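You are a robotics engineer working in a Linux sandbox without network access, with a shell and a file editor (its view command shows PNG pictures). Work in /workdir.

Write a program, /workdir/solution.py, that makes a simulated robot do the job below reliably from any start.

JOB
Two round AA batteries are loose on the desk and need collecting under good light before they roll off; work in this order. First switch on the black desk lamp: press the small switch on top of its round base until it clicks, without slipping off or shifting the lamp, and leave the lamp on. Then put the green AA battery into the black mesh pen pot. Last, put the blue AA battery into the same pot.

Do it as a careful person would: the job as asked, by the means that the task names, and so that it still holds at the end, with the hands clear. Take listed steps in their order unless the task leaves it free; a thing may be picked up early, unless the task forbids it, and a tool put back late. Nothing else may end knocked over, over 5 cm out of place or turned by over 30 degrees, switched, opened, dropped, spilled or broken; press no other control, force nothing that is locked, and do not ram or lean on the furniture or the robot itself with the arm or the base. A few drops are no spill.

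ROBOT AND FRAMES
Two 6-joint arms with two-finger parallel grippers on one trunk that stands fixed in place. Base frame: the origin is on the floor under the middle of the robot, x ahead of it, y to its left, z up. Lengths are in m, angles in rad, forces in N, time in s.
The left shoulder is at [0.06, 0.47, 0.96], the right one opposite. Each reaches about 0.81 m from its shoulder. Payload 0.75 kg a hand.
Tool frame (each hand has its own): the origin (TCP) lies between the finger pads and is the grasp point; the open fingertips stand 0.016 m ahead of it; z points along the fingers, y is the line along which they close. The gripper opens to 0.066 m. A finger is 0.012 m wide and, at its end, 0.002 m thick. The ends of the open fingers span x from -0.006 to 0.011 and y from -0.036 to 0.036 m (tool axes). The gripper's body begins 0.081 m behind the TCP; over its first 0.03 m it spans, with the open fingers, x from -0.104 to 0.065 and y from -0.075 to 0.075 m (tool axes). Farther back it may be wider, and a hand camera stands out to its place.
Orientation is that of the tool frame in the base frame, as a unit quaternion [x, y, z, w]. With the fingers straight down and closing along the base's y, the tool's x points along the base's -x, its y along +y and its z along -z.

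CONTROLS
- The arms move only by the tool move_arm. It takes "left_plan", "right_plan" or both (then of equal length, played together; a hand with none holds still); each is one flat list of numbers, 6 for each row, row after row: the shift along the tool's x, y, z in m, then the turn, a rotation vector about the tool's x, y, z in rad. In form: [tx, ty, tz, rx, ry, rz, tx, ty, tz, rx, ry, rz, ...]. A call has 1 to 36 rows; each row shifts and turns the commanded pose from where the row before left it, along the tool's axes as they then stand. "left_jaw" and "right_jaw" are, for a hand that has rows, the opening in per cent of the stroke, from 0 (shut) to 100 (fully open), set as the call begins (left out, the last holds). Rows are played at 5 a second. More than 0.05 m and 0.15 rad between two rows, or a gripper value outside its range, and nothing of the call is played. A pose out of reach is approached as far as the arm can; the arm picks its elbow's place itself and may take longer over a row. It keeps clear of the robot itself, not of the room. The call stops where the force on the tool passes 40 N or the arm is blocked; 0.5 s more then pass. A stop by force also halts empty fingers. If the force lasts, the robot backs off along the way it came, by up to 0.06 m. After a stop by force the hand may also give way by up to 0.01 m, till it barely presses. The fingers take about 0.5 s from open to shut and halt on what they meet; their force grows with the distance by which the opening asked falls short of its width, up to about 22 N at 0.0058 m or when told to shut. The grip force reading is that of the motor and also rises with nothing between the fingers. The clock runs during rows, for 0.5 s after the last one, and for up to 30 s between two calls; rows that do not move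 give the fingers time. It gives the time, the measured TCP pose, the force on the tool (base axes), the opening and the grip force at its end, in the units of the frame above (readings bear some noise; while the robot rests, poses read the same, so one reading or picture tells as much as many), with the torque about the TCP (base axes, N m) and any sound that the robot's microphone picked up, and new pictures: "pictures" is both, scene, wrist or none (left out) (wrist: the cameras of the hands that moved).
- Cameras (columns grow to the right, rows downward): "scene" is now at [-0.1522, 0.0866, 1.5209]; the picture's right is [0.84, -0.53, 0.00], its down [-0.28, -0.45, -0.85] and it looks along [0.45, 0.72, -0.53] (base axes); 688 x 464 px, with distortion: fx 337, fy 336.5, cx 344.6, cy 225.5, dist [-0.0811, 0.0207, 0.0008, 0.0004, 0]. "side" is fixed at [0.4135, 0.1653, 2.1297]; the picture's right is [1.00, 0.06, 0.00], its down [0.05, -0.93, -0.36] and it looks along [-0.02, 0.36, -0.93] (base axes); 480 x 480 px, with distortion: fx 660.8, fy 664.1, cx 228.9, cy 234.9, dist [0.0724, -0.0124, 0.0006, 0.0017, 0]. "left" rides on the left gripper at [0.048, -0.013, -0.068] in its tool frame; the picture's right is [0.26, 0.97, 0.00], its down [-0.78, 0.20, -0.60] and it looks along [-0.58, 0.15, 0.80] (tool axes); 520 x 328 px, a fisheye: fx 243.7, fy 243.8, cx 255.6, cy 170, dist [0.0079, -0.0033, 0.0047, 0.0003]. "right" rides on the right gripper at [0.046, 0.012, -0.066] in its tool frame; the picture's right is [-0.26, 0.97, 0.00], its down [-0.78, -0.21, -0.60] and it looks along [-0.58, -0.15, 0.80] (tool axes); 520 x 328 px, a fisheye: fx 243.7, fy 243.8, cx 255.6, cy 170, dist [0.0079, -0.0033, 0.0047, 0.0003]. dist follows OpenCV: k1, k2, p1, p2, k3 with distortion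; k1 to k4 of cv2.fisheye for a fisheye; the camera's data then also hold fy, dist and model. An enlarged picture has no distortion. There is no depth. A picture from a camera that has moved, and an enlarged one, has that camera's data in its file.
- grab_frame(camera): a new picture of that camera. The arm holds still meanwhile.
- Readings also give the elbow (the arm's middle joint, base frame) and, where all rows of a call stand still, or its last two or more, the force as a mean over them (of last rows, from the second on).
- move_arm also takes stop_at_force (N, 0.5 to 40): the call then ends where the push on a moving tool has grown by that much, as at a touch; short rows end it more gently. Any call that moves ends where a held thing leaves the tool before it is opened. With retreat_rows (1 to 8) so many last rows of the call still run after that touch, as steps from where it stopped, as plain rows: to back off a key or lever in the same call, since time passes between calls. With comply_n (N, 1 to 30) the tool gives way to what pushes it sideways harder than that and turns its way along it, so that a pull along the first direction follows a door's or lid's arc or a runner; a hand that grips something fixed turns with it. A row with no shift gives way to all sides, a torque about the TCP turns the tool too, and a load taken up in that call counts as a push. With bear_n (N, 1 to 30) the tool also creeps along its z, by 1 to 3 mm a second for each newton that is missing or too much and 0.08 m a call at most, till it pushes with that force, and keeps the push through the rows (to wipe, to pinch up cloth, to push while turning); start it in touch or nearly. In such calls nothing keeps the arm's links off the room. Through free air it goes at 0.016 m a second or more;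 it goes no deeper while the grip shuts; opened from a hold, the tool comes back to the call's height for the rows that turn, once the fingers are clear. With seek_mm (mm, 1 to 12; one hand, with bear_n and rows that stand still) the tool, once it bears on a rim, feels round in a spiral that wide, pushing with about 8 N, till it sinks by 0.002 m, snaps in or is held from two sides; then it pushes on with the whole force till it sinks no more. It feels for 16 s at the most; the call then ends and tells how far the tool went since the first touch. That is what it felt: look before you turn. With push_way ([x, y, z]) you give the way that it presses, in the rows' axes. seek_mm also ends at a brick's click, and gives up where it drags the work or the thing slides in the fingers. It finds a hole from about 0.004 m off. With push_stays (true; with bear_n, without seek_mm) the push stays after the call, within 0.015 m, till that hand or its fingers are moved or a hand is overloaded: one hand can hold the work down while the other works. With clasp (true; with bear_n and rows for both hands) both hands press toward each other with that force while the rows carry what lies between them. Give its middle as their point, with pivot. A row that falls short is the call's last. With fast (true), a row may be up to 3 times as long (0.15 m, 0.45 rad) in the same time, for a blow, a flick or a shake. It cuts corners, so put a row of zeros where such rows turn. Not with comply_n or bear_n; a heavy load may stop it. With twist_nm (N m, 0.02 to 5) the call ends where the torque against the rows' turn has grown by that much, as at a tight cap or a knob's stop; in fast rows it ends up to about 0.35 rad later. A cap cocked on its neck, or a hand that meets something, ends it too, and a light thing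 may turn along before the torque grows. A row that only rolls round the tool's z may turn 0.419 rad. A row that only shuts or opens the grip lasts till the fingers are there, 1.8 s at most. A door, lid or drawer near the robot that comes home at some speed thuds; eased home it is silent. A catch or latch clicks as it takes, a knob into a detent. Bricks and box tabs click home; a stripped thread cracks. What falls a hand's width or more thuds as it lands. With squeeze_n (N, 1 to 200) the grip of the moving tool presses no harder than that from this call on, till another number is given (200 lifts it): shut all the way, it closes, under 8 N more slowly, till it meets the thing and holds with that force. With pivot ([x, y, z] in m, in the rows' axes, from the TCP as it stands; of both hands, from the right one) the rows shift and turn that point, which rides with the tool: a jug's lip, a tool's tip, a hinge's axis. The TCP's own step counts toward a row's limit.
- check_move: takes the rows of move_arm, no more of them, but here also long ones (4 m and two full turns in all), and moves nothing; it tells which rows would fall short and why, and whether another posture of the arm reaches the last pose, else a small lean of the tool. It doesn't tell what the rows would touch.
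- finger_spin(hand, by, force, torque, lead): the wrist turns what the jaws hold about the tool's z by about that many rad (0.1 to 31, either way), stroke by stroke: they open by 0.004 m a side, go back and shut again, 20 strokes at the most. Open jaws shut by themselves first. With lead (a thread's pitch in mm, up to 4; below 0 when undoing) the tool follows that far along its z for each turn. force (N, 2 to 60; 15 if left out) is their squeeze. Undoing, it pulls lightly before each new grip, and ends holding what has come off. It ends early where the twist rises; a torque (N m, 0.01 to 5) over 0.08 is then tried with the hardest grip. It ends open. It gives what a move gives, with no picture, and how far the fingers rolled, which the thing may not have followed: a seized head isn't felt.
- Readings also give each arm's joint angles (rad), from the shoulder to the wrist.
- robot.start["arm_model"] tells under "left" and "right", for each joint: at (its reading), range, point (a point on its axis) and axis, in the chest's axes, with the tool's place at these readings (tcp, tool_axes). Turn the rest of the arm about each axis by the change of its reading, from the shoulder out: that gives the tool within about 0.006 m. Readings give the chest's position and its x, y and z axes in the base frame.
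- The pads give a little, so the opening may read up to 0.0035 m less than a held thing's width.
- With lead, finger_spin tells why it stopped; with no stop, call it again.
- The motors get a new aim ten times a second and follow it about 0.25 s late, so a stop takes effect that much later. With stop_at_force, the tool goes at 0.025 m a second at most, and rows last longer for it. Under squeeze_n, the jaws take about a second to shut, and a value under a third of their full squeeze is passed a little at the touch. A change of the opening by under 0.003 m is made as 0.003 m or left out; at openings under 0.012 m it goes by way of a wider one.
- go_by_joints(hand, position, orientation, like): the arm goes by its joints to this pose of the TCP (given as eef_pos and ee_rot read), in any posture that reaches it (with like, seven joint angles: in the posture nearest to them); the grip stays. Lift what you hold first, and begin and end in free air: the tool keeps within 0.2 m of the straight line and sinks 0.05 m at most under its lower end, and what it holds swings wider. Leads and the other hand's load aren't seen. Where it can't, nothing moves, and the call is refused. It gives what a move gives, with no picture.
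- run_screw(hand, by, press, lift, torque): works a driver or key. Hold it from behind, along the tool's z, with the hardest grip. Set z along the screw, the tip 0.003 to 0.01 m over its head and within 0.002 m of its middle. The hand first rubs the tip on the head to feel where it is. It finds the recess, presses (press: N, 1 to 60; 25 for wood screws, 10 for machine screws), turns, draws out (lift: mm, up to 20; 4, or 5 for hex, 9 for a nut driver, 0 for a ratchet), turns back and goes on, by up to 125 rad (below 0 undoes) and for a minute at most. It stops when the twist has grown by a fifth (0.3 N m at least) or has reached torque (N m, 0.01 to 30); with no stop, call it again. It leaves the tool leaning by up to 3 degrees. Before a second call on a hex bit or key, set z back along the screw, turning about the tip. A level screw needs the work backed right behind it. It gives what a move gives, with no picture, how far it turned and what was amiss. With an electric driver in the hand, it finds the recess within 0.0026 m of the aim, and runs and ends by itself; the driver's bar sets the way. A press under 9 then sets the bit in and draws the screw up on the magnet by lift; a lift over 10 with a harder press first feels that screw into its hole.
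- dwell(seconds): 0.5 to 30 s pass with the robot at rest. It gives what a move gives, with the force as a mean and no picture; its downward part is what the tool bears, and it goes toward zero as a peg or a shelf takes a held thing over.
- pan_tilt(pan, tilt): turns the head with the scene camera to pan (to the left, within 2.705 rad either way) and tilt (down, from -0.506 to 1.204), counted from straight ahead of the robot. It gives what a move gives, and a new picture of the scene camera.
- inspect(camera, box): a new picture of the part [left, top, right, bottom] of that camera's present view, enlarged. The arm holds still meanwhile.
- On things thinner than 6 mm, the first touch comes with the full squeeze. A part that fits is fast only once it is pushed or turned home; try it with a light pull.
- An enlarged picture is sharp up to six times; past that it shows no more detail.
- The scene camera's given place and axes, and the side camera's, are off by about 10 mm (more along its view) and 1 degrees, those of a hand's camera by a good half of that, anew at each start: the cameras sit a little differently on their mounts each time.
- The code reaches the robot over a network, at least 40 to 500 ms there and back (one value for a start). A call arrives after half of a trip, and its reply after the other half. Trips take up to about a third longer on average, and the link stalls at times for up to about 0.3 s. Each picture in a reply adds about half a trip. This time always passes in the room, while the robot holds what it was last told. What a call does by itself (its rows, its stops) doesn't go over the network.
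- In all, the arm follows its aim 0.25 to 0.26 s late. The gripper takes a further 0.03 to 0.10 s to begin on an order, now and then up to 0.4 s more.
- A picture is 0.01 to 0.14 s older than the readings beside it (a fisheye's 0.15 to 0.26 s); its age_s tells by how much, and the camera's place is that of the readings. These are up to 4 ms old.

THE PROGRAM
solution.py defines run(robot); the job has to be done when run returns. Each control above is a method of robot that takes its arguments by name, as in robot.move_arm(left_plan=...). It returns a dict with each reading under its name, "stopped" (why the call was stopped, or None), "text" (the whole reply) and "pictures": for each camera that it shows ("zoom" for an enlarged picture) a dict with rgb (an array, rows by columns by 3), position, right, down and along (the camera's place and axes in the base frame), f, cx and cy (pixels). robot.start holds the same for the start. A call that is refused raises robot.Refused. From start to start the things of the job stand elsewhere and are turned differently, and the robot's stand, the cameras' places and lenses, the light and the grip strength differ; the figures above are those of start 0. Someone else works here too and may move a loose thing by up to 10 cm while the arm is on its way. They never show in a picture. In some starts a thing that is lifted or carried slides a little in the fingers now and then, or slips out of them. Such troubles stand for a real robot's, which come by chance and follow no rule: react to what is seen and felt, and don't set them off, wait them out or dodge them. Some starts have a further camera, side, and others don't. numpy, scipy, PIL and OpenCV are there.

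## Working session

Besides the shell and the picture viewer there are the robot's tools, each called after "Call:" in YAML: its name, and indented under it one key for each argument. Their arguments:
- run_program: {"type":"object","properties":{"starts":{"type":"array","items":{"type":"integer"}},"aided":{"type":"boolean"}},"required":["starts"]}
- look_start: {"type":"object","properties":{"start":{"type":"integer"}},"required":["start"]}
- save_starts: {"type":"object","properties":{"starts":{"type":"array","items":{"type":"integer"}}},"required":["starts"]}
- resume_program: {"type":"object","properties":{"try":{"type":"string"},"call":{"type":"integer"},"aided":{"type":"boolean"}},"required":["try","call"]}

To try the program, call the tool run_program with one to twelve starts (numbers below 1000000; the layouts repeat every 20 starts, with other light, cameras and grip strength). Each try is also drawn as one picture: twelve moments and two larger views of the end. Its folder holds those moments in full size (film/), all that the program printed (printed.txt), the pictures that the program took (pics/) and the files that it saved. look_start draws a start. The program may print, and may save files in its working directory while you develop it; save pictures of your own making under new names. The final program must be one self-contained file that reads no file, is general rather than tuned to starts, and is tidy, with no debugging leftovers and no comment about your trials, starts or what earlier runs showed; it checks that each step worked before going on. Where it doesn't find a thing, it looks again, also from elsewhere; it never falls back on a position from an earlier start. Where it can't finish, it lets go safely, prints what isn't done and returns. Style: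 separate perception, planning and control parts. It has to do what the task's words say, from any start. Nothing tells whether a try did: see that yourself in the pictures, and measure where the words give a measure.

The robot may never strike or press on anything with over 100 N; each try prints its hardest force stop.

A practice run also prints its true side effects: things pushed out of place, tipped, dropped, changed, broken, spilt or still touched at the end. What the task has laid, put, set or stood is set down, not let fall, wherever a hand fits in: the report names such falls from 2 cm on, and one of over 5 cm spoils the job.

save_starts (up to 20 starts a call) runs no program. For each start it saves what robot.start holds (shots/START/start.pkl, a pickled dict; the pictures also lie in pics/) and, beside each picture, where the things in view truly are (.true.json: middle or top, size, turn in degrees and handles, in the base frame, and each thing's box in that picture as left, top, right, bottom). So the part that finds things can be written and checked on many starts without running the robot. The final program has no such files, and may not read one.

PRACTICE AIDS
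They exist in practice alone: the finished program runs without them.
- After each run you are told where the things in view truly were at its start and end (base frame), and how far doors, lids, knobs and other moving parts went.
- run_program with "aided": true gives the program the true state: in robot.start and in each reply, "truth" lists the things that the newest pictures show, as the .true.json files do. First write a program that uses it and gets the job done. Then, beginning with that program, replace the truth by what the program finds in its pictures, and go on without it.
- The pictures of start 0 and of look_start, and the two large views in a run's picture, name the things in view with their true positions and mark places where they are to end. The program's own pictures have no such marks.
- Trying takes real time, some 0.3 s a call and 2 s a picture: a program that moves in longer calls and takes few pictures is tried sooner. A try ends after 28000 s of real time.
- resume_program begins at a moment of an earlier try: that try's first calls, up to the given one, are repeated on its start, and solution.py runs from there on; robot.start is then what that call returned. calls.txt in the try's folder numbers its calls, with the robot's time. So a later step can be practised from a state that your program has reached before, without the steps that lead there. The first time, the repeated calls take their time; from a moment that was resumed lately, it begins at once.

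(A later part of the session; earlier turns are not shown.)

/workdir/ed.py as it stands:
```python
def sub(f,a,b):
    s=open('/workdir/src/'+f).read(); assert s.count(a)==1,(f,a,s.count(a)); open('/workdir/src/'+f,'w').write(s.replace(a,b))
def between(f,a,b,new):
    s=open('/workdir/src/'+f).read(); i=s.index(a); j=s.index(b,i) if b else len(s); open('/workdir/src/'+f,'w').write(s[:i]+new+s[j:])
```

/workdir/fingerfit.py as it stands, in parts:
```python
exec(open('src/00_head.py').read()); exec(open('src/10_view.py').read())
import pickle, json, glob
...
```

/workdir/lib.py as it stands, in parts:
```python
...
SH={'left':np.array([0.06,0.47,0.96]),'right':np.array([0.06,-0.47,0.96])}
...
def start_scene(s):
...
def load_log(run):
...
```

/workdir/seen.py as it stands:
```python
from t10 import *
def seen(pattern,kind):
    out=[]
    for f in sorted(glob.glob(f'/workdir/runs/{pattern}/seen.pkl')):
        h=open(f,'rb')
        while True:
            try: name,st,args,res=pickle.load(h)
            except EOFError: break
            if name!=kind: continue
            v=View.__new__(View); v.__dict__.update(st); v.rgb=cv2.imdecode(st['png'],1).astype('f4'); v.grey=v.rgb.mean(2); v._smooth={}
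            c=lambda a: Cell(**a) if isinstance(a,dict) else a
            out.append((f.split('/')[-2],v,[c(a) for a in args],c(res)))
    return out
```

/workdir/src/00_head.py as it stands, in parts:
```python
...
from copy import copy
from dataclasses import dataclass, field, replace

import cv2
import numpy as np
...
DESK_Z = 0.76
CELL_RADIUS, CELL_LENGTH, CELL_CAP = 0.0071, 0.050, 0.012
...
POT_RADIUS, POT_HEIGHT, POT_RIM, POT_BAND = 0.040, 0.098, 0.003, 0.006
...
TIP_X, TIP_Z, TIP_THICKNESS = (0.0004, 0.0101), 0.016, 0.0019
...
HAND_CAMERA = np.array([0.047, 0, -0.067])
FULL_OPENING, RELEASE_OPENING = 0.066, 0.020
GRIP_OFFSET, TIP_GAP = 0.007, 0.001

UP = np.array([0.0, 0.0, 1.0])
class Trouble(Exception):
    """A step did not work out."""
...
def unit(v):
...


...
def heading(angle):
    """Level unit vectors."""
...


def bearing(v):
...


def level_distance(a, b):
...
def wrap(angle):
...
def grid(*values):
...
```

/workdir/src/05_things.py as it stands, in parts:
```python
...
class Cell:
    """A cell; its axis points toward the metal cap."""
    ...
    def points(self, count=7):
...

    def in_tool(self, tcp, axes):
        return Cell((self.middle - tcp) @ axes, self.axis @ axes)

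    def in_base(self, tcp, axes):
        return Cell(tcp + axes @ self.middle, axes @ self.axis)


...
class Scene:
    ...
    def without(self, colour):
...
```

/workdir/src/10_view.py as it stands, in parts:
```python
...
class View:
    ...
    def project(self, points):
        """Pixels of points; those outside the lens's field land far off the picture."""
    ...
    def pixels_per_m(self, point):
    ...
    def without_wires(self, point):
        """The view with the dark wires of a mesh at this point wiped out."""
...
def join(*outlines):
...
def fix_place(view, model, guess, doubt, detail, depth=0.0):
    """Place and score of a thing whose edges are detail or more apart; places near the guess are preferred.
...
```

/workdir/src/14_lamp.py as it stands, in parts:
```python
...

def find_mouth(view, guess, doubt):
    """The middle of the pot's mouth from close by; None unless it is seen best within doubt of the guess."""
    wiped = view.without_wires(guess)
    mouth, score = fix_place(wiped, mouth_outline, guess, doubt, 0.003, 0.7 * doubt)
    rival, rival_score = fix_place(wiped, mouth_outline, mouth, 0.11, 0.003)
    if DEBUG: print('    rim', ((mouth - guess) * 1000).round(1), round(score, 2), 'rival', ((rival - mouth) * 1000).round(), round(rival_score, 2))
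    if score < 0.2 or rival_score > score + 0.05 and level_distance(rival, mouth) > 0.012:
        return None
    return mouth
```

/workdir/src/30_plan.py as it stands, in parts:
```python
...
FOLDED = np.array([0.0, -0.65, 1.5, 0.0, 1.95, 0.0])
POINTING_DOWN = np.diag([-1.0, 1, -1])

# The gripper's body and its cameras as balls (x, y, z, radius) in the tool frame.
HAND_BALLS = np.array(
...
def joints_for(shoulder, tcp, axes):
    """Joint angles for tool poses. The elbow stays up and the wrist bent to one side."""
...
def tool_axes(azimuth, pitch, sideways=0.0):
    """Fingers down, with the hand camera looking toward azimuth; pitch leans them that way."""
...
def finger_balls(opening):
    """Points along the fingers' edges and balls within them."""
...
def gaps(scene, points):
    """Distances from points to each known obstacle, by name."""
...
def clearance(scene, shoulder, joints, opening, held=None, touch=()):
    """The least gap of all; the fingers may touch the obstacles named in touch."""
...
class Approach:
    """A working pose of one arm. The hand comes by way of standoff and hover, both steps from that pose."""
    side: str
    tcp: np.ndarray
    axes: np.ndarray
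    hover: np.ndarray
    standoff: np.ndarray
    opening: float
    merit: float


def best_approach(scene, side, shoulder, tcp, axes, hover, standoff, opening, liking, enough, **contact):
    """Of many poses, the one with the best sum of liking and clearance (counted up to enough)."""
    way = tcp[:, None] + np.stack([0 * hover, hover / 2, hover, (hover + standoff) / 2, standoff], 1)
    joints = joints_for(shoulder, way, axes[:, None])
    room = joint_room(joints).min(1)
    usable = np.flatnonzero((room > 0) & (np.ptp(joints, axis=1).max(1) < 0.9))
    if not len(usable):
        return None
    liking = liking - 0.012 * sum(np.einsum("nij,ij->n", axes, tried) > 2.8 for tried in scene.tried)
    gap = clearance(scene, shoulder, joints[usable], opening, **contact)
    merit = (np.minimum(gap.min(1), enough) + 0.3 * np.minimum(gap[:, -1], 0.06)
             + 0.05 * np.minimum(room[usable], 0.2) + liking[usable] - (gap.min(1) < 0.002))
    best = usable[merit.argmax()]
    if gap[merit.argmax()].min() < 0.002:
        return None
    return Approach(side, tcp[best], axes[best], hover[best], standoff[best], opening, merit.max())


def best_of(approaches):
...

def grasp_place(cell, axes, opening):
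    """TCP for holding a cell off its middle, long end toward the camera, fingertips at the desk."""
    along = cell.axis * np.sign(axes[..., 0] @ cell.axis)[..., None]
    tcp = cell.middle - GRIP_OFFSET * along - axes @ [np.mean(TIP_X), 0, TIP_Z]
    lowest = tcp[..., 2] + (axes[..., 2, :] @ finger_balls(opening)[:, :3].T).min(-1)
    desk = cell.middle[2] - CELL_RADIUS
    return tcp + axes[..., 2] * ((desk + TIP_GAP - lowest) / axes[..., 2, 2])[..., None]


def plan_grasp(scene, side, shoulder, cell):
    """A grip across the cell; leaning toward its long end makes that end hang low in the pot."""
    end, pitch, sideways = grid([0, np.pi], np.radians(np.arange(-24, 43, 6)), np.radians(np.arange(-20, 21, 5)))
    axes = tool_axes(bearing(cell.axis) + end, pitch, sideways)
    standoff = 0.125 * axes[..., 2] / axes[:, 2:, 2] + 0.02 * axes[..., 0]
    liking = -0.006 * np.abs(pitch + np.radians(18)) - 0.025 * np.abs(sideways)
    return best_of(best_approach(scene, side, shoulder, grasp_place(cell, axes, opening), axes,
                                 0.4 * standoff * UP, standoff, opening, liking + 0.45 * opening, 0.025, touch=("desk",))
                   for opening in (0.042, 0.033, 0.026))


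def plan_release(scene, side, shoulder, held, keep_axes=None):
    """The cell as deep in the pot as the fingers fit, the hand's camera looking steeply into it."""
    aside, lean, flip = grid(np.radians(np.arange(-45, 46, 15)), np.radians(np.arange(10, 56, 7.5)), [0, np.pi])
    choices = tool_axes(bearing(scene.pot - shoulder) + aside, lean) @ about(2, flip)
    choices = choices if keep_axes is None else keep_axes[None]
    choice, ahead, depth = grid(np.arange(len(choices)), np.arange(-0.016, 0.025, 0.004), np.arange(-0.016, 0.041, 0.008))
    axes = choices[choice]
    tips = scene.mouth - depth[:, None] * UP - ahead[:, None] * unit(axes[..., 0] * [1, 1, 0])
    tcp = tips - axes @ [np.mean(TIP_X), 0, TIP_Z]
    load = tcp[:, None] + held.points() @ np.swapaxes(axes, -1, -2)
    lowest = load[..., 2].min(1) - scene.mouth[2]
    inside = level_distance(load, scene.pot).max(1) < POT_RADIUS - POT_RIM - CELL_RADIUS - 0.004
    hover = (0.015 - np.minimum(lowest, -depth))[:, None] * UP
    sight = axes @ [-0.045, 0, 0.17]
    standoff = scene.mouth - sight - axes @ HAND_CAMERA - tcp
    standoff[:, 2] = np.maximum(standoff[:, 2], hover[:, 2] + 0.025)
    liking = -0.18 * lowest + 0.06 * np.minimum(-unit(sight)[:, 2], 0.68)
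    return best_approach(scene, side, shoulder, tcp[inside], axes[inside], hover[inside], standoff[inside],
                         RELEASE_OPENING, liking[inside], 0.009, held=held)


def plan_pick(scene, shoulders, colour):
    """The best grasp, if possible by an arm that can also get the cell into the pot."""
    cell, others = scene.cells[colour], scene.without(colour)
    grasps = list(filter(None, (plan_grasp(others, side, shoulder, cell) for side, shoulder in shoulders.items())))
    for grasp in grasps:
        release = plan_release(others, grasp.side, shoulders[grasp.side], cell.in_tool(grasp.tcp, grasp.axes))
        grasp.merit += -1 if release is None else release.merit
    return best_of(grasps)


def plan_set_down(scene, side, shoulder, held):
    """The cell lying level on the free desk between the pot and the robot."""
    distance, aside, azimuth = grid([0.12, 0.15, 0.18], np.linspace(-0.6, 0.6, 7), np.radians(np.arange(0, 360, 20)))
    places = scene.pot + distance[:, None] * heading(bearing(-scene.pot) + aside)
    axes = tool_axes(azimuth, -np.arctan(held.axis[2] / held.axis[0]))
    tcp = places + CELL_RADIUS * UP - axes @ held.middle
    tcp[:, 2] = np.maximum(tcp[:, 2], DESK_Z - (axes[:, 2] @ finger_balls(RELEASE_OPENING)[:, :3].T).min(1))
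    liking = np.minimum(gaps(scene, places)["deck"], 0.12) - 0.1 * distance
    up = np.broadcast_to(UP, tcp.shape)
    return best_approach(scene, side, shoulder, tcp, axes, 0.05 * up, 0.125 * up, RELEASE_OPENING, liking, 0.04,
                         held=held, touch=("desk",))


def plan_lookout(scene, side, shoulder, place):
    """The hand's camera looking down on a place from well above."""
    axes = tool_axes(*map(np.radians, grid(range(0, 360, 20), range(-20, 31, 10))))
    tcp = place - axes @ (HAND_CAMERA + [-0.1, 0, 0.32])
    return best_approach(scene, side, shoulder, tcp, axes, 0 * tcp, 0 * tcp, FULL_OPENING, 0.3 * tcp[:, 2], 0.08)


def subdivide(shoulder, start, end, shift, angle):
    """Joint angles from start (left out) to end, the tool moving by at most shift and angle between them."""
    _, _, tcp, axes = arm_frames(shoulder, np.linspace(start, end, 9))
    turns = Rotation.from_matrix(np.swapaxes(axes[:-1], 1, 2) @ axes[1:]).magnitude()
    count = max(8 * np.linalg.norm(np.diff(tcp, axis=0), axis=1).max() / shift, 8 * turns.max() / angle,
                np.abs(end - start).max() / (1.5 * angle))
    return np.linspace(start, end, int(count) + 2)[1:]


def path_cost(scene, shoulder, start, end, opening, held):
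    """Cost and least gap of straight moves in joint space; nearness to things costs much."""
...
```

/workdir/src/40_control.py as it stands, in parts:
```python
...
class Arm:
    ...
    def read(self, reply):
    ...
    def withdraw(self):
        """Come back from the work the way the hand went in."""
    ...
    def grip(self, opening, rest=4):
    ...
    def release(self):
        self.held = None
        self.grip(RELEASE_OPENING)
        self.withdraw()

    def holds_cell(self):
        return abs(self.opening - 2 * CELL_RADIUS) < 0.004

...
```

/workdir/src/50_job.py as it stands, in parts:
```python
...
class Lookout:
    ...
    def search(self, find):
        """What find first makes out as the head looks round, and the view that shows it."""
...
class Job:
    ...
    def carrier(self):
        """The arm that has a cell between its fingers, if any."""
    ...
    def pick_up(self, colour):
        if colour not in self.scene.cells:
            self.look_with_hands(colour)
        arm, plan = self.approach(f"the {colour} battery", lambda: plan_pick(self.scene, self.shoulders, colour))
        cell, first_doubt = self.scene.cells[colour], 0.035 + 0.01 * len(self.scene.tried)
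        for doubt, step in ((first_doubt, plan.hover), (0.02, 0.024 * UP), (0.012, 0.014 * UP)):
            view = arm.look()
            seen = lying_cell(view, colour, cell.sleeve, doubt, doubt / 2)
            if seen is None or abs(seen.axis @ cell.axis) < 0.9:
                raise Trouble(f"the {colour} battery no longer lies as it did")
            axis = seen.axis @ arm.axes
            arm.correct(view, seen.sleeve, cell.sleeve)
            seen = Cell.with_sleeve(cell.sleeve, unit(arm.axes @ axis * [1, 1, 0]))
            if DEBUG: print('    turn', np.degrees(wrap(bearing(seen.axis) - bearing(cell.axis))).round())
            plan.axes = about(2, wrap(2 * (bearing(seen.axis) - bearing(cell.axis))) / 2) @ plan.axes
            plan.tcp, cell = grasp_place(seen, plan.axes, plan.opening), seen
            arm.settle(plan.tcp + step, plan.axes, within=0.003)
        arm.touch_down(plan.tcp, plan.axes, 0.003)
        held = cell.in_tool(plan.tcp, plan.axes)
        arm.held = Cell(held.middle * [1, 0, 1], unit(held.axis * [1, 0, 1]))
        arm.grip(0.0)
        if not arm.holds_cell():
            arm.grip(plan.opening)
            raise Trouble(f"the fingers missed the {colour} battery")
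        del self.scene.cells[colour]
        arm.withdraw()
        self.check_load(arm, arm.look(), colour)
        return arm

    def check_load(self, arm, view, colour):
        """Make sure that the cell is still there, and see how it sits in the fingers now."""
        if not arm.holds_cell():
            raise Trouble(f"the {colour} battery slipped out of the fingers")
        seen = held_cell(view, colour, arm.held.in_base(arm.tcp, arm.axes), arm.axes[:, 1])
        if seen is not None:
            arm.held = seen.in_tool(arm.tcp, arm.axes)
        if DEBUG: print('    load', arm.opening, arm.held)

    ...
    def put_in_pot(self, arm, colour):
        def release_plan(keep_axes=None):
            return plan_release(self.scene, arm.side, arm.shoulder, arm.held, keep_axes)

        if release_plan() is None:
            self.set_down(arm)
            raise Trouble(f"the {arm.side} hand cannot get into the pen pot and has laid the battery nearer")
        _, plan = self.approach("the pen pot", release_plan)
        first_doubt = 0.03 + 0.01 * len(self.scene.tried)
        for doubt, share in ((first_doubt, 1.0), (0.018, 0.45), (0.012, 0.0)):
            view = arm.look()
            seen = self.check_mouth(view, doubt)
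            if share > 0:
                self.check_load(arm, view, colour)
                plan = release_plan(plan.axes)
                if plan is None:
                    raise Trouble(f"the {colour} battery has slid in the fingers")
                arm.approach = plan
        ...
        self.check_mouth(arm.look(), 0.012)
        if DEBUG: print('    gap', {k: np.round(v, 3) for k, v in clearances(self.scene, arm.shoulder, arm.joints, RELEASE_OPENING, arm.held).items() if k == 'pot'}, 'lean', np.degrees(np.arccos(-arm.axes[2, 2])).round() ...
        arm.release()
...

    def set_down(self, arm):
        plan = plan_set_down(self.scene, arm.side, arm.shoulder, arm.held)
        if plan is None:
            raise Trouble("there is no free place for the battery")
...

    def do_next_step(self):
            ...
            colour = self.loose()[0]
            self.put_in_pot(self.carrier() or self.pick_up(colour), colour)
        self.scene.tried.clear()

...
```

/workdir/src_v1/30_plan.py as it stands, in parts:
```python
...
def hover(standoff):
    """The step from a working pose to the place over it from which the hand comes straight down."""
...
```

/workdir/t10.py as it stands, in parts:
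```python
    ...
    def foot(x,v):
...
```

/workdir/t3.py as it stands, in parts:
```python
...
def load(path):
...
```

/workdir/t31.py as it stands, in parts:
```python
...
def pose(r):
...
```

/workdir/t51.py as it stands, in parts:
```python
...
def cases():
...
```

View /workdir/t.png

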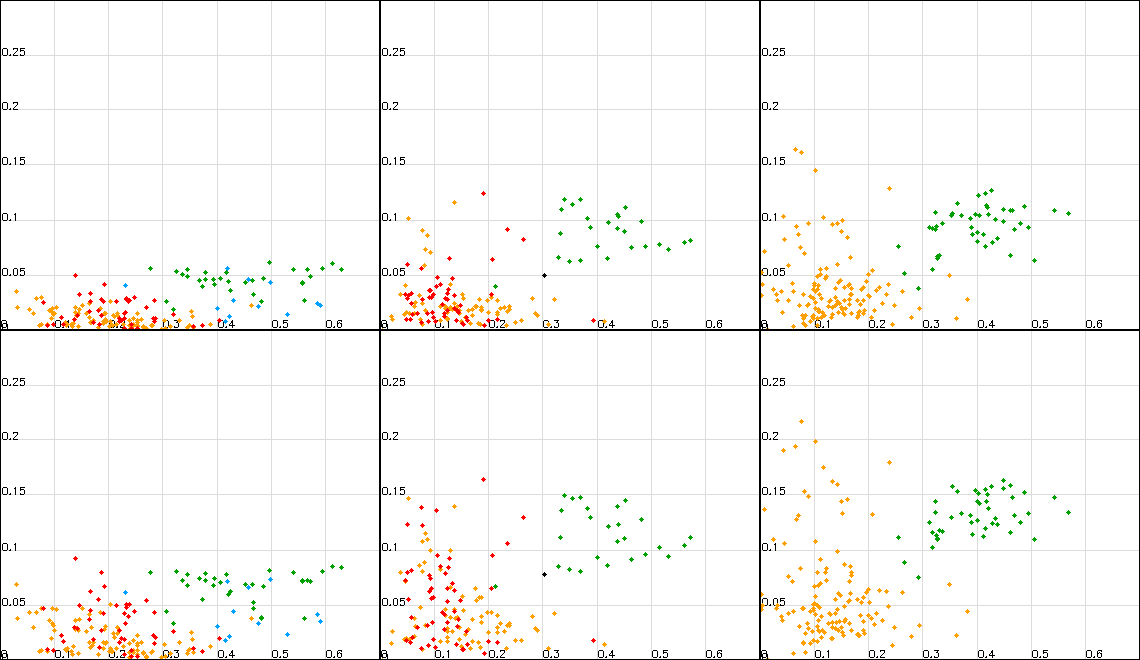

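```bash
cd /workdir && python3 - <<'E'
from ed import *
between('14_lamp.py','def find_mouth','\n\n\n' if False else '    return mouth\n','''XX''') if False else None
s=open('src/14_lamp.py').read()
i=s.index('def find_mouth')
s=s[:i]+'''def mesh_score(view, wiped, mouth):
    """0 to 1 for how plainly dark wires show on the inside of the pot's far wall."""
    wires = cv2.GaussianBlur(wiped.grey - view.grey, (0, 0), 0.001 * view.pixels_per_m(mouth)) / (wiped.grey + 5)
    angle, depth = grid(np.linspace(-2, 2, 30), np.linspace(0.008, 0.03, 5))
    wall = mouth + (POT_RADIUS - POT_RIM / 2) * heading(bearing(mouth - view.origin) + angle) - depth[:, None] * UP
    column, row = np.clip(view.project(wall).round().astype(int), 0, view.size - 1).T
    return min(np.percentile(wires[row, column], 70) / 0.07, 1)


def find_mouth(view, guess, doubt):
    """The middle of the pot's mouth from close by; None unless it is seen best within doubt of the guess."""
    wiped = view.without_wires(guess)
    fits = [fix_place(wiped, mouth_outline, guess, doubt, 0.003, 0.7 * doubt)]
    fits.append(fix_place(wiped, mouth_outline, fits[0][0], 0.11, 0.003))
    (mouth, score), (rival, rival_score) = ((place, fit + 0.2 * mesh_score(view, wiped, place)) for place, fit in fits)
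    if DEBUG: print('    rim', ((mouth - guess) * 1000).round(1), round(score, 2), 'rival', ((rival - mouth) * 1000).round(), round(rival_score, 2))
    if score < 0.38 or rival_score > score + 0.02 and level_distance(rival, mouth) > 0.012:
        return None
    return mouth


'''
open('src/14_lamp.py','w').write(s)
E
cat > t53.py <<'E'
from t51 import *
import time
def work2(c):
    n,v,g,d,m,fake=c; out=[]; rng=np.random.default_rng(int(g[0]*1e6))
    gs=[g]+([] if fake or d>0.025 else [g+rng.uniform(0.03,0.1)*heading(rng.uniform(0,6.28)) for _ in range(2)])
    for k,g in enumerate(gs):
        w=v.without_wires(g); p,s=fix_place(w,mouth_outline,g,d,0.003,0.7*d); r,rs=fix_place(w,mouth_outline,p,0.11,0.003)
        out.append((n,d,'syn' if k else 'fake' if fake else 'true',np.linalg.norm(p-m)<(0.02 if d>0.025 else 0.015),s,mesh_score(v,w,p),rs,mesh_score(v,w,r),level_distance(p,r)))
    return out
if __name__=='__main__':
    C=cases()
    with Pool(2) as P: R=sum(P.map(work2,C),[])
    pickle.dump(R,open('t53.pkl','wb'))
E
time python3 t53.py
cat > t54.py <<'E'
import pickle,numpy as np
R=pickle.load(open('t53.pkl','rb'))
for wt in (0.15,0.2,0.25,0.3):
  for th in (0.13,0.16,0.19):
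    ok=lambda r:(r[4]+wt*r[5]>wt+th) and not (r[6]+wt*r[7]>r[4]+wt*r[5]+0.02 and r[8]>0.012)
    o=[]
    for lo,hi in ((0.025,1),(0.015,0.025),(0,0.015)):
        X=[r for r in R if lo<r[1]<hi]; T=[r for r in X if r[2]=='true']; F=[r for r in X if not r[3] and r[2]!='true']
        o.append(f'rej {sum(not ok(r) for r in T)}/{len(T)} acc {sum(map(ok,F))}/{len(F)}')
    print(wt,th,*o,sep=' | ')
print(sorted(round(r[4]+.2*r[5],2) for r in R if r[2]=='true')[:10])
E
python3 t54.py
```

```text
0.15 | 0.13 | rej 0/34 acc 12/44 | rej 0/27 acc 7/110 | rej 3/47 acc 6/94
0.15 | 0.16 | rej 0/34 acc 10/44 | rej 0/27 acc 6/110 | rej 3/47 acc 4/94
0.15 | 0.19 | rej 0/34 acc 9/44 | rej 0/27 acc 5/110 | rej 3/47 acc 2/94
0.2 | 0.13 | rej 0/34 acc 11/44 | rej 0/27 acc 7/110 | rej 2/47 acc 5/94
0.2 | 0.16 | rej 0/34 acc 9/44 | rej 0/27 acc 7/110 | rej 2/47 acc 3/94
0.2 | 0.19 | rej 0/34 acc 6/44 | rej 0/27 acc 3/110 | rej 2/47 acc 2/94
0.25 | 0.13 | rej 0/34 acc 10/44 | rej 0/27 acc 8/110 | rej 2/47 acc 5/94
0.25 | 0.16 | rej 0/34 acc 8/44 | rej 0/27 acc 4/110 | rej 2/47 acc 4/94
0.25 | 0.19 | rej 0/34 acc 5/44 | rej 0/27 acc 3/110 | rej 2/47 acc 3/94
0.3 | 0.13 | rej 0/34 acc 9/44 | rej 0/27 acc 8/110 | rej 2/47 acc 4/94
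0.3 | 0.16 | rej 0/34 acc 5/44 | rej 0/27 acc 4/110 | rej 2/47 acc 4/94
0.3 | 0.19 | rej 1/34 acc 4/44 | rej 0/27 acc 4/110 | rej 2/47 acc 3/94
[np.float32(0.41), np.float32(0.43), np.float32(0.44), 0.45, np.float32(0.45), 0.47, 0.48, 0.49, np.float32(0.49), np.float32(0.49)]
real	1m49.890s
user	3m3.400s
sys	0m26.959s
```

```bash
cd /workdir && cat >> t54.py <<'E'
wt,th=0.2,0.19
for r in R:
    if (r[2]=='true' and not ok(r)) or (not r[3] and ok(r) and r[1]<0.025): print(r[:4],np.round(r[4:],3))
E
python3 t54.py | tail -12
```

```text
0.25 | 0.19 | rej 0/34 acc 5/44 | rej 0/27 acc 3/110 | rej 2/47 acc 3/94
0.3 | 0.13 | rej 0/34 acc 9/44 | rej 0/27 acc 8/110 | rej 2/47 acc 4/94
0.3 | 0.16 | rej 0/34 acc 5/44 | rej 0/27 acc 4/110 | rej 2/47 acc 4/94
0.3 | 0.19 | rej 1/34 acc 4/44 | rej 0/27 acc 4/110 | rej 2/47 acc 3/94
[np.float32(0.41), np.float32(0.43), np.float32(0.44), 0.45, np.float32(0.45), 0.47, 0.48, 0.49, np.float32(0.49), np.float32(0.49)]
('025_start12', 0.018, 'fake', np.False_) [0.235 1.    0.241 1.    0.002]
('025_start12', 0.012, 'syn', np.False_) [0.348 1.    0.352 1.    0.   ]
('025_start14', 0.018, 'fake', np.False_) [0.265 1.    0.264 1.    0.   ]
('025_start14', 0.018, 'fake', np.False_) [0.394 0.458 0.373 0.458 0.   ]
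('026_start15', 0.012, 'syn', np.False_) [0.208 1.    0.277 1.    0.005]
('026_start18', 0.012, 'true', np.True_) [0.311 1.    0.407 0.89  0.077]
('026_start18', 0.012, 'true', np.True_) [0.318 1.    0.436 0.915 0.078]
```

```bash
cd /workdir && sed -i 's/p,0.11,0.003/p,0.05,0.003/' t53.py && python3 t53.py && cat > t54.py <<'E'
import pickle,numpy as np
R=pickle.load(open('t53.pkl','rb'))
for mg in (0.02,9):
 for wt in (0.2,0.25):
  for th in (0.16,0.19):
    ok=lambda r:(r[4]+wt*r[5]>wt+th) and not (r[6]+wt*r[7]>r[4]+wt*r[5]+mg and r[8]>0.012)
    o=[]
    for lo,hi in ((0.025,1),(0.015,0.025),(0,0.015)):
        X=[r for r in R if lo<r[1]<hi]; T=[r for r in X if r[2]=='true']; F=[r for r in X if not r[3] and r[2]!='true']
        o.append(f'rej {sum(not ok(r) for r in T)}/{len(T)} acc {sum(map(ok,F))}/{len(F)}')
    print(mg,wt,th,*o,sep=' | ')
E
python3 t54.py
```

```text
0.02 | 0.2 | 0.16 | rej 0/34 acc 12/44 | rej 0/27 acc 8/110 | rej 0/47 acc 11/94
0.02 | 0.2 | 0.19 | rej 0/34 acc 7/44 | rej 0/27 acc 4/110 | rej 0/47 acc 4/94
0.02 | 0.25 | 0.16 | rej 0/34 acc 11/44 | rej 0/27 acc 5/110 | rej 0/47 acc 11/94
0.02 | 0.25 | 0.19 | rej 0/34 acc 6/44 | rej 0/27 acc 4/110 | rej 0/47 acc 4/94
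9 | 0.2 | 0.16 | rej 0/34 acc 17/44 | rej 0/27 acc 10/110 | rej 0/47 acc 11/94
9 | 0.2 | 0.19 | rej 0/34 acc 10/44 | rej 0/27 acc 6/110 | rej 0/47 acc 4/94
9 | 0.25 | 0.16 | rej 0/34 acc 15/44 | rej 0/27 acc 7/110 | rej 0/47 acc 11/94
9 | 0.25 | 0.19 | rej 0/34 acc 9/44 | rej 0/27 acc 6/110 | rej 0/47 acc 4/94
```

```bash
cd /workdir && python3 - <<'E'
from ed import *
sub('14_lamp.py',"fits[0][0], 0.11, 0.003","fits[0][0], 0.05, 0.003")
sub('14_lamp.py',"score < 0.38 or","score < 0.39 or")
E
cat lib.py; cat > t55.py <<'E'
from lib import *
import sys,time
from multiprocessing import Pool
def sample(k):
    rng=np.random.default_rng(k); sc=start_scene(k%20); col=('green','blue')[k//20%2]
    if col=='blue': sc=sc.without('green')
    c=sc.cells[col]
    while True:
        n=Cell(c.middle+rng.uniform(0.04,0.1)*heading(rng.uniform(0,6.28)),heading(rng.uniform(0,6.28)))
        o=sc.without(col); p=n.points(9); g=gaps(o,p)
        near={'foot':g['foot'].min()-CELL_RADIUS,'pot':level_distance(p,sc.pot).min()-POT_RADIUS-CELL_RADIUS,'deck':g['deck'].min()-0.03}
        if col=='green': near['blue']=g['blue'].min()-CELL_RADIUS
        if min(near.values())>0.003: break
    sc.cells[col]=n; w=min(near,key=near.get)
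    return sc,col,w,near[w]
def work(k):
    sc,col,w,gap=sample(k); t=time.process_time(); p=plan_pick(sc,SH,col)
    return k,col,w,gap,None if p is None else (p.side,p.merit,p.opening),time.process_time()-t
if __name__=='__main__':
    with Pool(2) as P: R=P.map(work,range(int(sys.argv[1])))
    pickle.dump(R,open('t55.pkl','wb'))
    print('none',sum(r[4] is None for r in R),'relay',sum(r[4] is not None and r[4][1]<-0.5 for r in R),'of',len(R),'time',np.mean([r[5] for r in R]))
    print('NONE',[(r[0],r[2],round(r[3]*1000)) for r in R if r[4] is None])
    print('RELAY',[(r[0],r[0]%20) for r in R if r[4] is not None and r[4][1]<-0.5])
    import collections; print(collections.Counter((r[4][2]) for r in R if r[4]))
E
time OMP_NUM_THREADS=1 python3 t55.py 400
```

```text
import glob,pickle,json,time
for f in sorted(glob.glob('/workdir/src/*.py')): exec(compile(open(f).read(),f,'exec'))
np.set_printoptions(precision=4,suppress=True,linewidth=200)
SH={'left':np.array([0.06,0.47,0.96]),'right':np.array([0.06,-0.47,0.96])}
def truth_scene(things):
    sc=Scene(); n=0
    for t in things:
        c=np.array(t['centre'],float)
        if t['name']=='desk lamp':
            yaw=np.radians(t['yaw']); sc.lamp=Lamp(np.r_[(c+about(2,yaw)@[0,0.102,0])[:2],DESK_Z],yaw)
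        if t['name']=='pen pot': sc.pot=c-[0,0,0.049]
        if t['name']=='rechargeable cell': sc.cells[f'c{n}']=Cell(c,heading(np.radians(t['yaw']))); n+=1
    return sc
def start_scene(s):
    return truth_scene(json.load(open(f'/workdir/shots/{s}/pics/000_side.true.json'))['things'])
def load_log(run):
    f=open(glob.glob(f'/workdir/runs/{run}*/log.pkl')[0],'rb'); L=[]
    try:
        while True: L.append(pickle.load(f))
    except EOFError: return Lmultiprocessing.pool.RemoteTraceback: 
"""
Traceback (most recent call last):
  File "/workdir/t55.py", line 17, in work
    sc,col,w,gap=sample(k); t=time.process_time(); p=plan_pick(sc,SH,col)
                 ~~~~~~^^^
  File "/workdir/t55.py", line 7, in sample
    c=sc.cells[col]
      ~~~~~~~~^^^^^
KeyError: 'green'
"""

The above exception was the direct cause of the following exception:

Traceback (most recent call last):
  File "/workdir/t55.py", line 20, in <module>
    with Pool(2) as P: R=P.map(work,range(int(sys.argv[1])))
                         ~~~~~^^^^^^^^^^^^^^^^^^^^^^^^^^^^^^
KeyError: 'green'

real	0m0.639s
user	0m0.438s
sys	0m0.119s
```

```bash
cd /workdir && sed -i "s/sc.cells\[f'c{n}'\]/sc.cells[('green','blue')[n]]/" lib.py && time OMP_NUM_THREADS=1 python3 t55.py 400
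```

```text
none 1 relay 0 of 400 time 1.0925847457950002
NONE [(170, 'pot', 9)]
RELAY []
Counter({0.042: 382, 0.033: 10, 0.026: 7})
real	3m52.009s
user	6m54.406s
sys	0m23.717s
```

```bash
cd /workdir && cat > t56.py <<'E'
from lib import *
import sys
for d in sorted(sum((glob.glob(f'runs/{p}*') for p in sys.argv[1:]),[])):
    L=load_log(d[5:]); s=int(d.split('start')[1]); sc=start_scene(s%20); 
    surveys=[l for l in open(d+'/debug.txt') if l.startswith('SURVEY')]
    import re
    prev={}
    for l in surveys:
        cur={}
        for m in re.finditer(r"'(\w+)': Cell\(middle=array\(\[(.*?)\]\), axis=array\(\[(.*?)\]\)",l):
            cur[m.group(1)]=Cell(np.array(m.group(2).split(','),float),np.array(m.group(3).split(','),float))
        pot=np.array(re.search(r'\)\) \[(.*?)\]',l).group(1).split(),float)
        if 'pot' in prev and level_distance(pot,prev['pot'])>0.015: print(d[5:],'POT',((pot-prev['pot'])*1000).round())
        for k,c in cur.items():
            if k in prev and level_distance(c.middle,prev[k].middle)>0.015:
                g=gaps(sc,c.points(9)); print(d[5:],k,((c.middle-prev[k].middle)[:2]*1000).round(),'turn',np.degrees(wrap(bearing(c.axis)-bearing(prev[k].axis))).round(),'foot',round(1000*(g['foot'].min()-CELL_RADIUS)),'pot',round(1000*(g['pot'].min()-CELL_RADIUS)),'deck',round(1000*g['deck'].min()))
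        prev.update(cur); prev['pot']=pot
E
python3 t56.py 023 024 025 026; python3 - <<'E'
import pickle,numpy as np
R=pickle.load(open('/workdir/t55.pkl','rb')); print(np.histogram([r[3] for r in R],[0,.005,.01,.015,.02,.03,.05,1]))
E
```

```text
024_start11 blue [-33. -56.] turn -1.0 foot 75 pot 189 deck 91
024_start7 green [-45.  68.] turn 1.0 foot 246 pot 137 deck 164
025_start12 green [63. 46.] turn -86.0 foot 214 pot 81 deck 273
025_start13 green [ 22. -73.] turn 88.0 foot 92 pot 150 deck 114
026_start15 green [103. -15.] turn 28.0 foot 89 pot 44 deck 253
026_start16 blue [43. 45.] turn -1.0 foot 7 pot 121 deck 127
026_start18 green [71.  4.] turn -69.0 foot 213 pot 56 deck 233
026_start19 POT [ -6. -73.   0.]
026_start20 green [56. 72.] turn 37.0 foot 302 pot 139 deck 252
(array([ 12,  29,  25,  32,  46,  92, 164]), array([0.   , 0.005, 0.01 , 0.015, 0.02 , 0.03 , 0.05 , 1.   ]))
```

```bash
cd /workdir && cat > t57.py <<'E'
from lib import *
import sys
from multiprocessing import Pool
def sample(k):
    rng=np.random.default_rng(k); sc=start_scene(k%20); col=('green','blue')[k//20%2]
    if col=='blue': sc=sc.without('green')
    c=sc.cells[col]
    for _ in range(3000):
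        n=Cell(c.middle+rng.uniform(0.05,0.1)*heading(rng.uniform(0,6.28)),heading(rng.uniform(0,6.28)))
        o=sc.without(col); p=n.points(9); g=gaps(o,p)
        near={'foot':g['foot'].min()-CELL_RADIUS,'pot':level_distance(p,sc.pot).min()-POT_RADIUS-CELL_RADIUS}
        if col=='green': near['blue']=g['blue'].min()-CELL_RADIUS
        if 0.002<min(near.values())<0.012 and g['deck'].min()>0.04: break
    else: return None
    sc.cells[col]=n; w=min(near,key=near.get)
    return sc,col,w,near[w]
def work(k):
    s=sample(k)
    if s is None: return None
    sc,col,w,gap=s; t=time.process_time(); p=plan_pick(sc,SH,col)
    g=None
    if p is not None:
        g=clearance(sc.without(col),SH[p.side],joints_for(SH[p.side],p.tcp,p.axes),p.opening,touch=('desk',))
    return k,col,w,gap,None if p is None else (p.side,p.merit,p.opening,g),time.process_time()-t
if __name__=='__main__':
    with Pool(2) as P: R=list(filter(None,P.map(work,range(int(sys.argv[1])),chunksize=4)))
    pickle.dump(R,open('t57.pkl','wb'))
    print('none',sum(r[4] is None for r in R),'relay',sum(r[4] is not None and r[4][1]<-0.5 for r in R),'of',len(R),'time',np.mean([r[5] for r in R]))
    print('NONE',[(r[0],r[2],round(r[3]*1000)) for r in R if r[4] is None])
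    import collections; print(collections.Counter((r[4][2]) for r in R if r[4]), collections.Counter(r[2] for r in R))
    print('gaps',np.histogram([r[4][3] for r in R if r[4]],[0,.002,.003,.004,.006,.01,1])[0])
E
time OMP_NUM_THREADS=1 python3 t57.py 300
```

```text
none 17 relay 0 of 255 time 1.0760619621960783
NONE [(5, 'pot', 5), (26, 'foot', 3), (37, 'pot', 3), (63, 'pot', 3), (73, 'foot', 2), (99, 'pot', 7), (127, 'pot', 4), (170, 'pot', 8), (171, 'foot', 10), (187, 'pot', 8), (199, 'foot', 6), (209, 'blue', 3), (220, 'foot', 3), (237, 'pot', 3), (238, 'pot', 3), (273, 'foot', 5), (277, 'pot', 8)]
Counter({0.042: 213, 0.026: 16, 0.033: 9}) Counter({'pot': 100, 'foot': 94, 'blue': 61})
gaps [  0  33  16  15  25 149]
real	2m44.440s
user	4m56.510s
sys	0m18.739s
```

```bash
cd /workdir && python3 - <<'E'
from ed import *
sub('00_head.py',"FULL_OPENING, RELEASE_OPENING = 0.066, 0.020\nGRIP_OFFSET, TIP_GAP = 0.007, 0.001","FULL_OPENING, RELEASE_PLAY = 0.066, 0.006\nGRIP_OFFSET, TIP_GAP = 0.007, 0.001")
sub('05_things.py','''    def in_tool(self, tcp, axes):
        return Cell((self.middle - tcp) @ axes, self.axis @ axes)

    def in_base(self, tcp, axes):
        return Cell(tcp + axes @ self.middle, axes @ self.axis)
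''','''    def gripped(self, tcp, axes):
        """The cell as it sits in the fingers once they have shut on it at this pose."""
        axis = self.axis @ axes
        return Load((self.middle - tcp) @ axes * [1, 0, 1], unit(axis * ([0, 1, 0] if abs(axis[1]) > 0.7 else [1, 0, 1])))


class Load(Cell):
    """A cell between the fingers, in the tool frame."""

    @property
    def endwise(self):
        return self.axis[1] != 0

    @property
    def width(self):
        return CELL_LENGTH if self.endwise else 2 * CELL_RADIUS

    def in_base(self, tcp, axes):
        return Cell(tcp + axes @ self.middle, axes @ self.axis)
''')
sub('30_plan.py','''    opening: float
    merit: float
''','''    opening: float
    gap: float
    merit: float
''')
sub('30_plan.py','''    best = usable[merit.argmax()]
    if gap[merit.argmax()].min() < 0.002:
        return None
    return Approach(side, tcp[best], axes[best], hover[best], standoff[best], opening, merit.max())''','''    best, least = usable[merit.argmax()], gap[merit.argmax()].min()
    if least < 0.002:
        return None
    return Approach(side, tcp[best], axes[best], hover[best], standoff[best], opening, least, merit.max())''')
s=open('src/30_plan.py').read()
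i,j=s.index('def grasp_place'),s.index('def plan_release')
s=s[:i]+'''def grasp_place(cell, axes, opening):
    """TCP for a grip with the fingertips at the desk; across the cell, it leaves the long end toward the camera."""
    along = cell.axis * np.round(axes[..., 0] @ cell.axis)[..., None]
    tcp = cell.middle - GRIP_OFFSET * along - axes @ [np.mean(TIP_X), 0, TIP_Z]
    lowest = tcp[..., 2] + (axes[..., 2, :] @ finger_balls(opening)[:, :3].T).min(-1)
    desk = cell.middle[2] - CELL_RADIUS
    return tcp + axes[..., 2] * ((desk + TIP_GAP - lowest) / axes[..., 2, 2])[..., None]


def best_grasp(scene, side, shoulder, cell, axes, liking, openings):
    standoff = 0.125 * axes[..., 2] / axes[:, 2:, 2] + 0.02 * axes[..., 0]
    return best_of(best_approach(scene, side, shoulder, grasp_place(cell, axes, opening), axes, 0.4 * standoff * UP,
                                 standoff, opening, liking + 0.45 * opening, 0.025, touch=("desk",))
                   for opening in openings)


def plan_cross_grasp(scene, side, shoulder, cell):
    """A grip across the cell; leaning toward its long end makes that end hang low in the pot."""
    end, pitch, sideways = map(np.radians, grid([0, 180], range(-24, 43, 6), range(-20, 21, 5)))
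    liking = -0.006 * np.abs(pitch + np.radians(18)) - 0.025 * np.abs(sideways)
    axes = tool_axes(bearing(cell.axis) + end, pitch, sideways)
    return best_grasp(scene, side, shoulder, cell, axes, liking, (0.042, 0.033, 0.026))


def plan_end_grasp(scene, side, shoulder, cell):
    """A grip by the two ends, for a cell that lies too close along something."""
    flank, pitch = map(np.radians, grid([-90, 90], range(-42, 43, 6)))
    axes = tool_axes(bearing(cell.axis) + flank, pitch)
    return best_grasp(scene, side, shoulder, cell, axes, -0.02 * np.abs(pitch), (FULL_OPENING, 0.059))


'''+s[j:]
i,j=s.index('def plan_pick'),s.index('def plan_lookout')
s=s[:i]+'''def plan_set_down(scene, side, shoulder, held):
    """The cell lying level on the free desk, if possible between the pot and the robot."""
    distance, aside, azimuth = grid([0.12, 0.16], np.linspace(-1.6, 1.6, 11), np.radians(np.arange(0, 360, 20)))
    places = scene.pot + distance[:, None] * heading(bearing(-scene.pot) + aside)
    axes = tool_axes(azimuth, -np.arcsin(held.axis[2]) * np.sign(held.axis[0]))
    opening = held.width + RELEASE_PLAY
    tcp = places + CELL_RADIUS * UP - axes @ held.middle
    tcp[:, 2] = np.maximum(tcp[:, 2], DESK_Z - (axes[:, 2] @ finger_balls(opening)[:, :3].T).min(1))
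    liking = np.minimum(gaps(scene, places)["deck"], 0.12) - 0.1 * distance - 0.015 * np.abs(aside)
    up = np.broadcast_to(UP, tcp.shape)
    return best_approach(scene, side, shoulder, tcp, axes, 0.05 * up, 0.125 * up, opening, liking, 0.04,
                         held=held, touch=("desk",))


def plan_pick(scene, shoulders, colour):
    """The best grasp. Room for the fingers counts most, then that the cell need not be laid down on its way."""
    cell, others, grasps = scene.cells[colour], scene.without(colour), []
    for (side, shoulder), plan_grasp in product(shoulders.items(), (plan_cross_grasp, plan_end_grasp)):
        grasp = plan_grasp(others, side, shoulder, cell)
        if grasp is None:
            continue
        carrying = others, side, shoulder, cell.gripped(grasp.tcp, grasp.axes)
        release = plan_release(*carrying)
        if release or plan_set_down(*carrying):
            grasp.merit += (release.merit if release else -1) - 2 * (grasp.gap < TIGHT)
            grasps.append(grasp)
    return best_of(grasps)


'''+s[j:]
open('src/30_plan.py','w').write(s)
sub('30_plan.py','''    aside, lean, flip = grid(''','''    if held.endwise:
        return None
    aside, lean, flip = grid(''')
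sub('30_plan.py',"                         RELEASE_OPENING, liking[inside]","                         held.width + RELEASE_PLAY, liking[inside]")
sub('30_plan.py',"POINTING_DOWN = np.diag([-1.0, 1, -1])\n","POINTING_DOWN = np.diag([-1.0, 1, -1])\nTIGHT = 0.005\n")
sub('00_head.py',"from dataclasses import dataclass, field, replace\n","from dataclasses import dataclass, field, replace\nfrom itertools import product\n")
sub('40_control.py','''        self.held = None
        self.grip(RELEASE_OPENING)
        self.withdraw()

    def holds_cell(self):
        return abs(self.opening - 2 * CELL_RADIUS) < 0.004''','''        opening, self.held = self.held.width + RELEASE_PLAY, None
        self.grip(opening)
        self.withdraw()

    def holds_cell(self):
        return self.held is not None and abs(self.opening - self.held.width) < 0.004''')
sub('50_job.py','''        held = cell.in_tool(plan.tcp, plan.axes)
        arm.held = Cell(held.middle * [1, 0, 1], unit(held.axis * [1, 0, 1]))
''','''        arm.held = cell.gripped(plan.tcp, plan.axes)
''')
sub('50_job.py',"arm.held = seen.in_tool(arm.tcp, arm.axes)","arm.held = seen.gripped(arm.tcp, arm.axes)")
sub('50_job.py','''        if release_plan() is None:
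            self.set_down(arm)
            raise Trouble(f"the {arm.side} hand cannot get into the pen pot and has laid the battery nearer")
''','')
sub('50_job.py','''            self.put_in_pot(self.carrier() or self.pick_up(colour), colour)
''','''            arm = self.carrier() or self.pick_up(colour)
            if plan_release(self.scene, arm.side, arm.shoulder, arm.held):
                self.put_in_pot(arm, colour)
            else:
                self.set_down(arm)
''')
sub('50_job.py',"arm.joints, RELEASE_OPENING, arm.held","arm.joints, 0.02, arm.held")
sub('50_job.py','''    def set_down(self, arm):
''','''    def set_down(self, arm):
        """Lay the held cell on the free desk, where it can be taken anew."""
''')
E
grep -n "RELEASE_OPENING\|in_tool" src/*; time OMP_NUM_THREADS=1 python3 t57.py 300
```

```text
none 4 relay 65 of 255 time 1.1524909462039215
NONE [(26, 'foot', 3), (170, 'pot', 8), (171, 'foot', 10), (237, 'pot', 3)]
Counter({0.042: 191, 0.066: 55, 0.026: 3, 0.033: 2}) Counter({'pot': 100, 'foot': 94, 'blue': 61})
gaps [  0   7   4  14  49 177]
real	2m53.820s
user	5m13.727s
sys	0m20.919s
```

```bash
cd /workdir && cat > t58.py <<'E'
from t57 import *
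for k in (26,170,171,237):
    sc,col,w,gap=sample(k); c=sc.cells[col]; o=sc.without(col)
    print(k,col,c.middle[:2],np.degrees(bearing(c.axis)).round(),'pot',sc.pot[:2],'foot',sc.lamp.foot[:2],{n:round(1000*(g.min()-CELL_RADIUS)) for n,g in gaps(o,c.points()).items() if g.min()<0.05 and n!='desk'},[ (s,f.__name__) for s in SH for f in (plan_cross_grasp,plan_end_grasp) if f(o,s,SH[s],c)])
E
python3 t58.py; cat > t59.py <<'E'
from lib import *
import sys
from multiprocessing import Pool
def sample(k):
    rng=np.random.default_rng(k); sc=start_scene(k%20); p0=sc.pot; g=sc.cells.pop('green')
    while True:
        p=p0+rng.uniform(0.05,0.1)*heading(rng.uniform(0,6.28))
        if level_distance(p,sc.lamp.foot)>0.128 and level_distance(sc.cells['blue'].points(),p).min()>0.05: break
    sc.pot=p; return sc
def work(k):
    sc=sample(k); p=plan_pick(sc,SH,'blue'); held=Load(np.array([0.012,0,0.009]),unit(np.array([1,0,0.3])))
    rel={s:plan_release(sc,s,SH[s],held) for s in SH}
    return k,None if p is None else round(p.merit,2),{s:r and round(r.gap*1000) for s,r in rel.items()},sc.pot[:2]
if __name__=='__main__':
    with Pool(2) as P: R=P.map(work,range(int(sys.argv[1])),chunksize=4)
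    print('pick none',[r[0] for r in R if r[1] is None],'relay',[r[0] for r in R if r[1] is not None and r[1]<-.5])
    print('no release',[(r[0],r[3]) for r in R if not any(r[2].values())]); print('left none',[(r[0],r[3]) for r in R if not r[2]['left']])
    print(np.bincount([max(x or 0 for x in r[2].values()) for r in R]))
E
time OMP_NUM_THREADS=1 python3 t59.py 200
```

```text
26 blue [ 0.325  -0.1129] 86.0 pot [0.527 0.088] foot [ 0.4214 -0.1011] {'foot': 3} [('right', 'plan_end_grasp')]
170 green [0.4533 0.0137] -51.0 pot [0.46  0.082] foot [ 0.42  -0.097] {'foot': 13, 'pot': 8} []
171 green [ 0.4676 -0.0063] 159.0 pot [0.52  0.084] foot [ 0.42  -0.097] {'foot': 9} []
237 blue [0.5178 0.0014] 6.0 pot [0.534 0.054] foot [ 0.47  -0.147] {'pot': 3} []
pick none [] relay [37, 72, 110]
no release []
left none []
[  0   0   0   0   0   0   0   0   3  45 103  16  11  22]
real	3m43.662s
user	6m47.094s
sys	0m26.354s
```

```bash
cd /workdir && python3 - <<'E'
from ed import *
sub('30_plan.py',"grid([0.12, 0.16], np.linspace(-1.6, 1.6, 11), np.radians(np.arange(0, 360, 20)))","grid([0.12, 0.16, 0.21], np.linspace(-1.6, 1.6, 13), np.radians(range(0, 360, 20)))")
sub('30_plan.py',"range(-24, 43, 6), range(-20, 21, 5)))","range(-36, 43, 6), range(-35, 36, 5)))")
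E
python3 t58.py; python3 - <<'E'
import sys; sys.path.insert(0,'/workdir')
from t57 import *
for k in (26,170,171,237):
    sc,col,w,gap=sample(k); p=plan_pick(sc,SH,col); print(k,p and (p.side,p.opening,round(p.gap,4),round(p.merit,3),np.degrees(np.arccos(-p.axes[2,2])).round()))
E
```

```text
26 blue [ 0.325  -0.1129] 86.0 pot [0.527 0.088] foot [ 0.4214 -0.1011] {'foot': 3} [('right', 'plan_end_grasp')]
170 green [0.4533 0.0137] -51.0 pot [0.46  0.082] foot [ 0.42  -0.097] {'foot': 13, 'pot': 8} [('left', 'plan_cross_grasp'), ('right', 'plan_cross_grasp')]
171 green [ 0.4676 -0.0063] 159.0 pot [0.52  0.084] foot [ 0.42  -0.097] {'foot': 9} []
237 blue [0.5178 0.0014] 6.0 pot [0.534 0.054] foot [ 0.47  -0.147] {'pot': 3} [('right', 'plan_cross_grasp')]
26 ('right', 0.066, np.float64(0.006), np.float64(-0.943), np.float64(18.0))
170 ('left', 0.026, np.float64(0.0022), np.float64(-1.888), np.float64(38.0))
171 None
237 ('right', 0.026, np.float64(0.0028), np.float64(-1.891), np.float64(36.0))
```

```bash
cd /workdir && cat > t60.py <<'E'
from lib import *
for k in range(20):
    sc=start_scene(k); o=[]
    for col in ('green','blue'):
        p=plan_pick(sc,SH,col); c=sc.cells[col]; h=c.gripped(p.tcp,p.axes)
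        o.append(f"{p.side[0]} {p.opening} side {np.degrees(np.arcsin(p.axes[2,1])):.0f} pitch {np.degrees(np.arcsin(p.axes[2,0])):.0f} gap {p.gap*1000:.0f} m {p.merit:.3f}")
        sc=sc.without(col)
    print(k,' | '.join(o))
E
python3 t60.py
```

```text
0 l 0.042 side 0 pitch 18 gap 67 m 0.156 | l 0.042 side 0 pitch 18 gap 49 m 0.156
1 l 0.042 side 0 pitch 18 gap 44 m 0.156 | l 0.042 side -9 pitch 24 gap 44 m 0.152
2 l 0.042 side 0 pitch 12 gap 26 m 0.155 | l 0.042 side 0 pitch 18 gap 52 m 0.156
3 l 0.042 side -5 pitch 24 gap 11 m 0.137 | l 0.042 side 0 pitch 24 gap 28 m 0.153
4 l 0.042 side 0 pitch 18 gap 67 m 0.152 | l 0.042 side -5 pitch 24 gap 52 m 0.148
5 l 0.042 side 0 pitch 18 gap 50 m 0.154 | l 0.042 side 0 pitch 18 gap 67 m 0.154
6 l 0.042 side 0 pitch 0 gap 29 m 0.152 | l 0.042 side -5 pitch 12 gap 26 m 0.151
7 l 0.042 side 0 pitch 18 gap 44 m 0.156 | l 0.042 side 0 pitch 6 gap 36 m 0.154
8 l 0.042 side -5 pitch 18 gap 41 m 0.153 | l 0.042 side 0 pitch 0 gap 26 m 0.152
9 l 0.042 side 0 pitch 6 gap 19 m 0.147 | l 0.042 side 0 pitch 6 gap 27 m 0.153
10 l 0.042 side 0 pitch -24 gap 27 m 0.149 | l 0.042 side 0 pitch 6 gap 34 m 0.154
11 l 0.042 side -14 pitch 18 gap 26 m 0.148 | l 0.042 side 0 pitch 18 gap 48 m 0.155
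12 l 0.042 side 0 pitch -18 gap 35 m 0.149 | r 0.042 side -5 pitch 12 gap 12 m 0.130
13 l 0.042 side 0 pitch 18 gap 32 m 0.153 | l 0.042 side -5 pitch -12 gap 31 m 0.147
14 l 0.042 side 0 pitch 0 gap 26 m 0.152 | l 0.042 side 0 pitch 18 gap 56 m 0.155
15 l 0.042 side 0 pitch 18 gap 43 m 0.154 | l 0.042 side 5 pitch 24 gap 55 m 0.150
16 l 0.042 side 0 pitch 18 gap 29 m 0.156 | l 0.042 side -5 pitch 6 gap 18 m 0.145
17 l 0.042 side 0 pitch 12 gap 33 m 0.154 | l 0.042 side 15 pitch -6 gap 24 m 0.144
18 l 0.042 side 0 pitch 18 gap 58 m 0.156 | l 0.042 side 0 pitch 12 gap 39 m 0.155
19 l 0.042 side 5 pitch 12 gap 28 m 0.152 | l 0.042 side 0 pitch 24 gap 30 m 0.156
```

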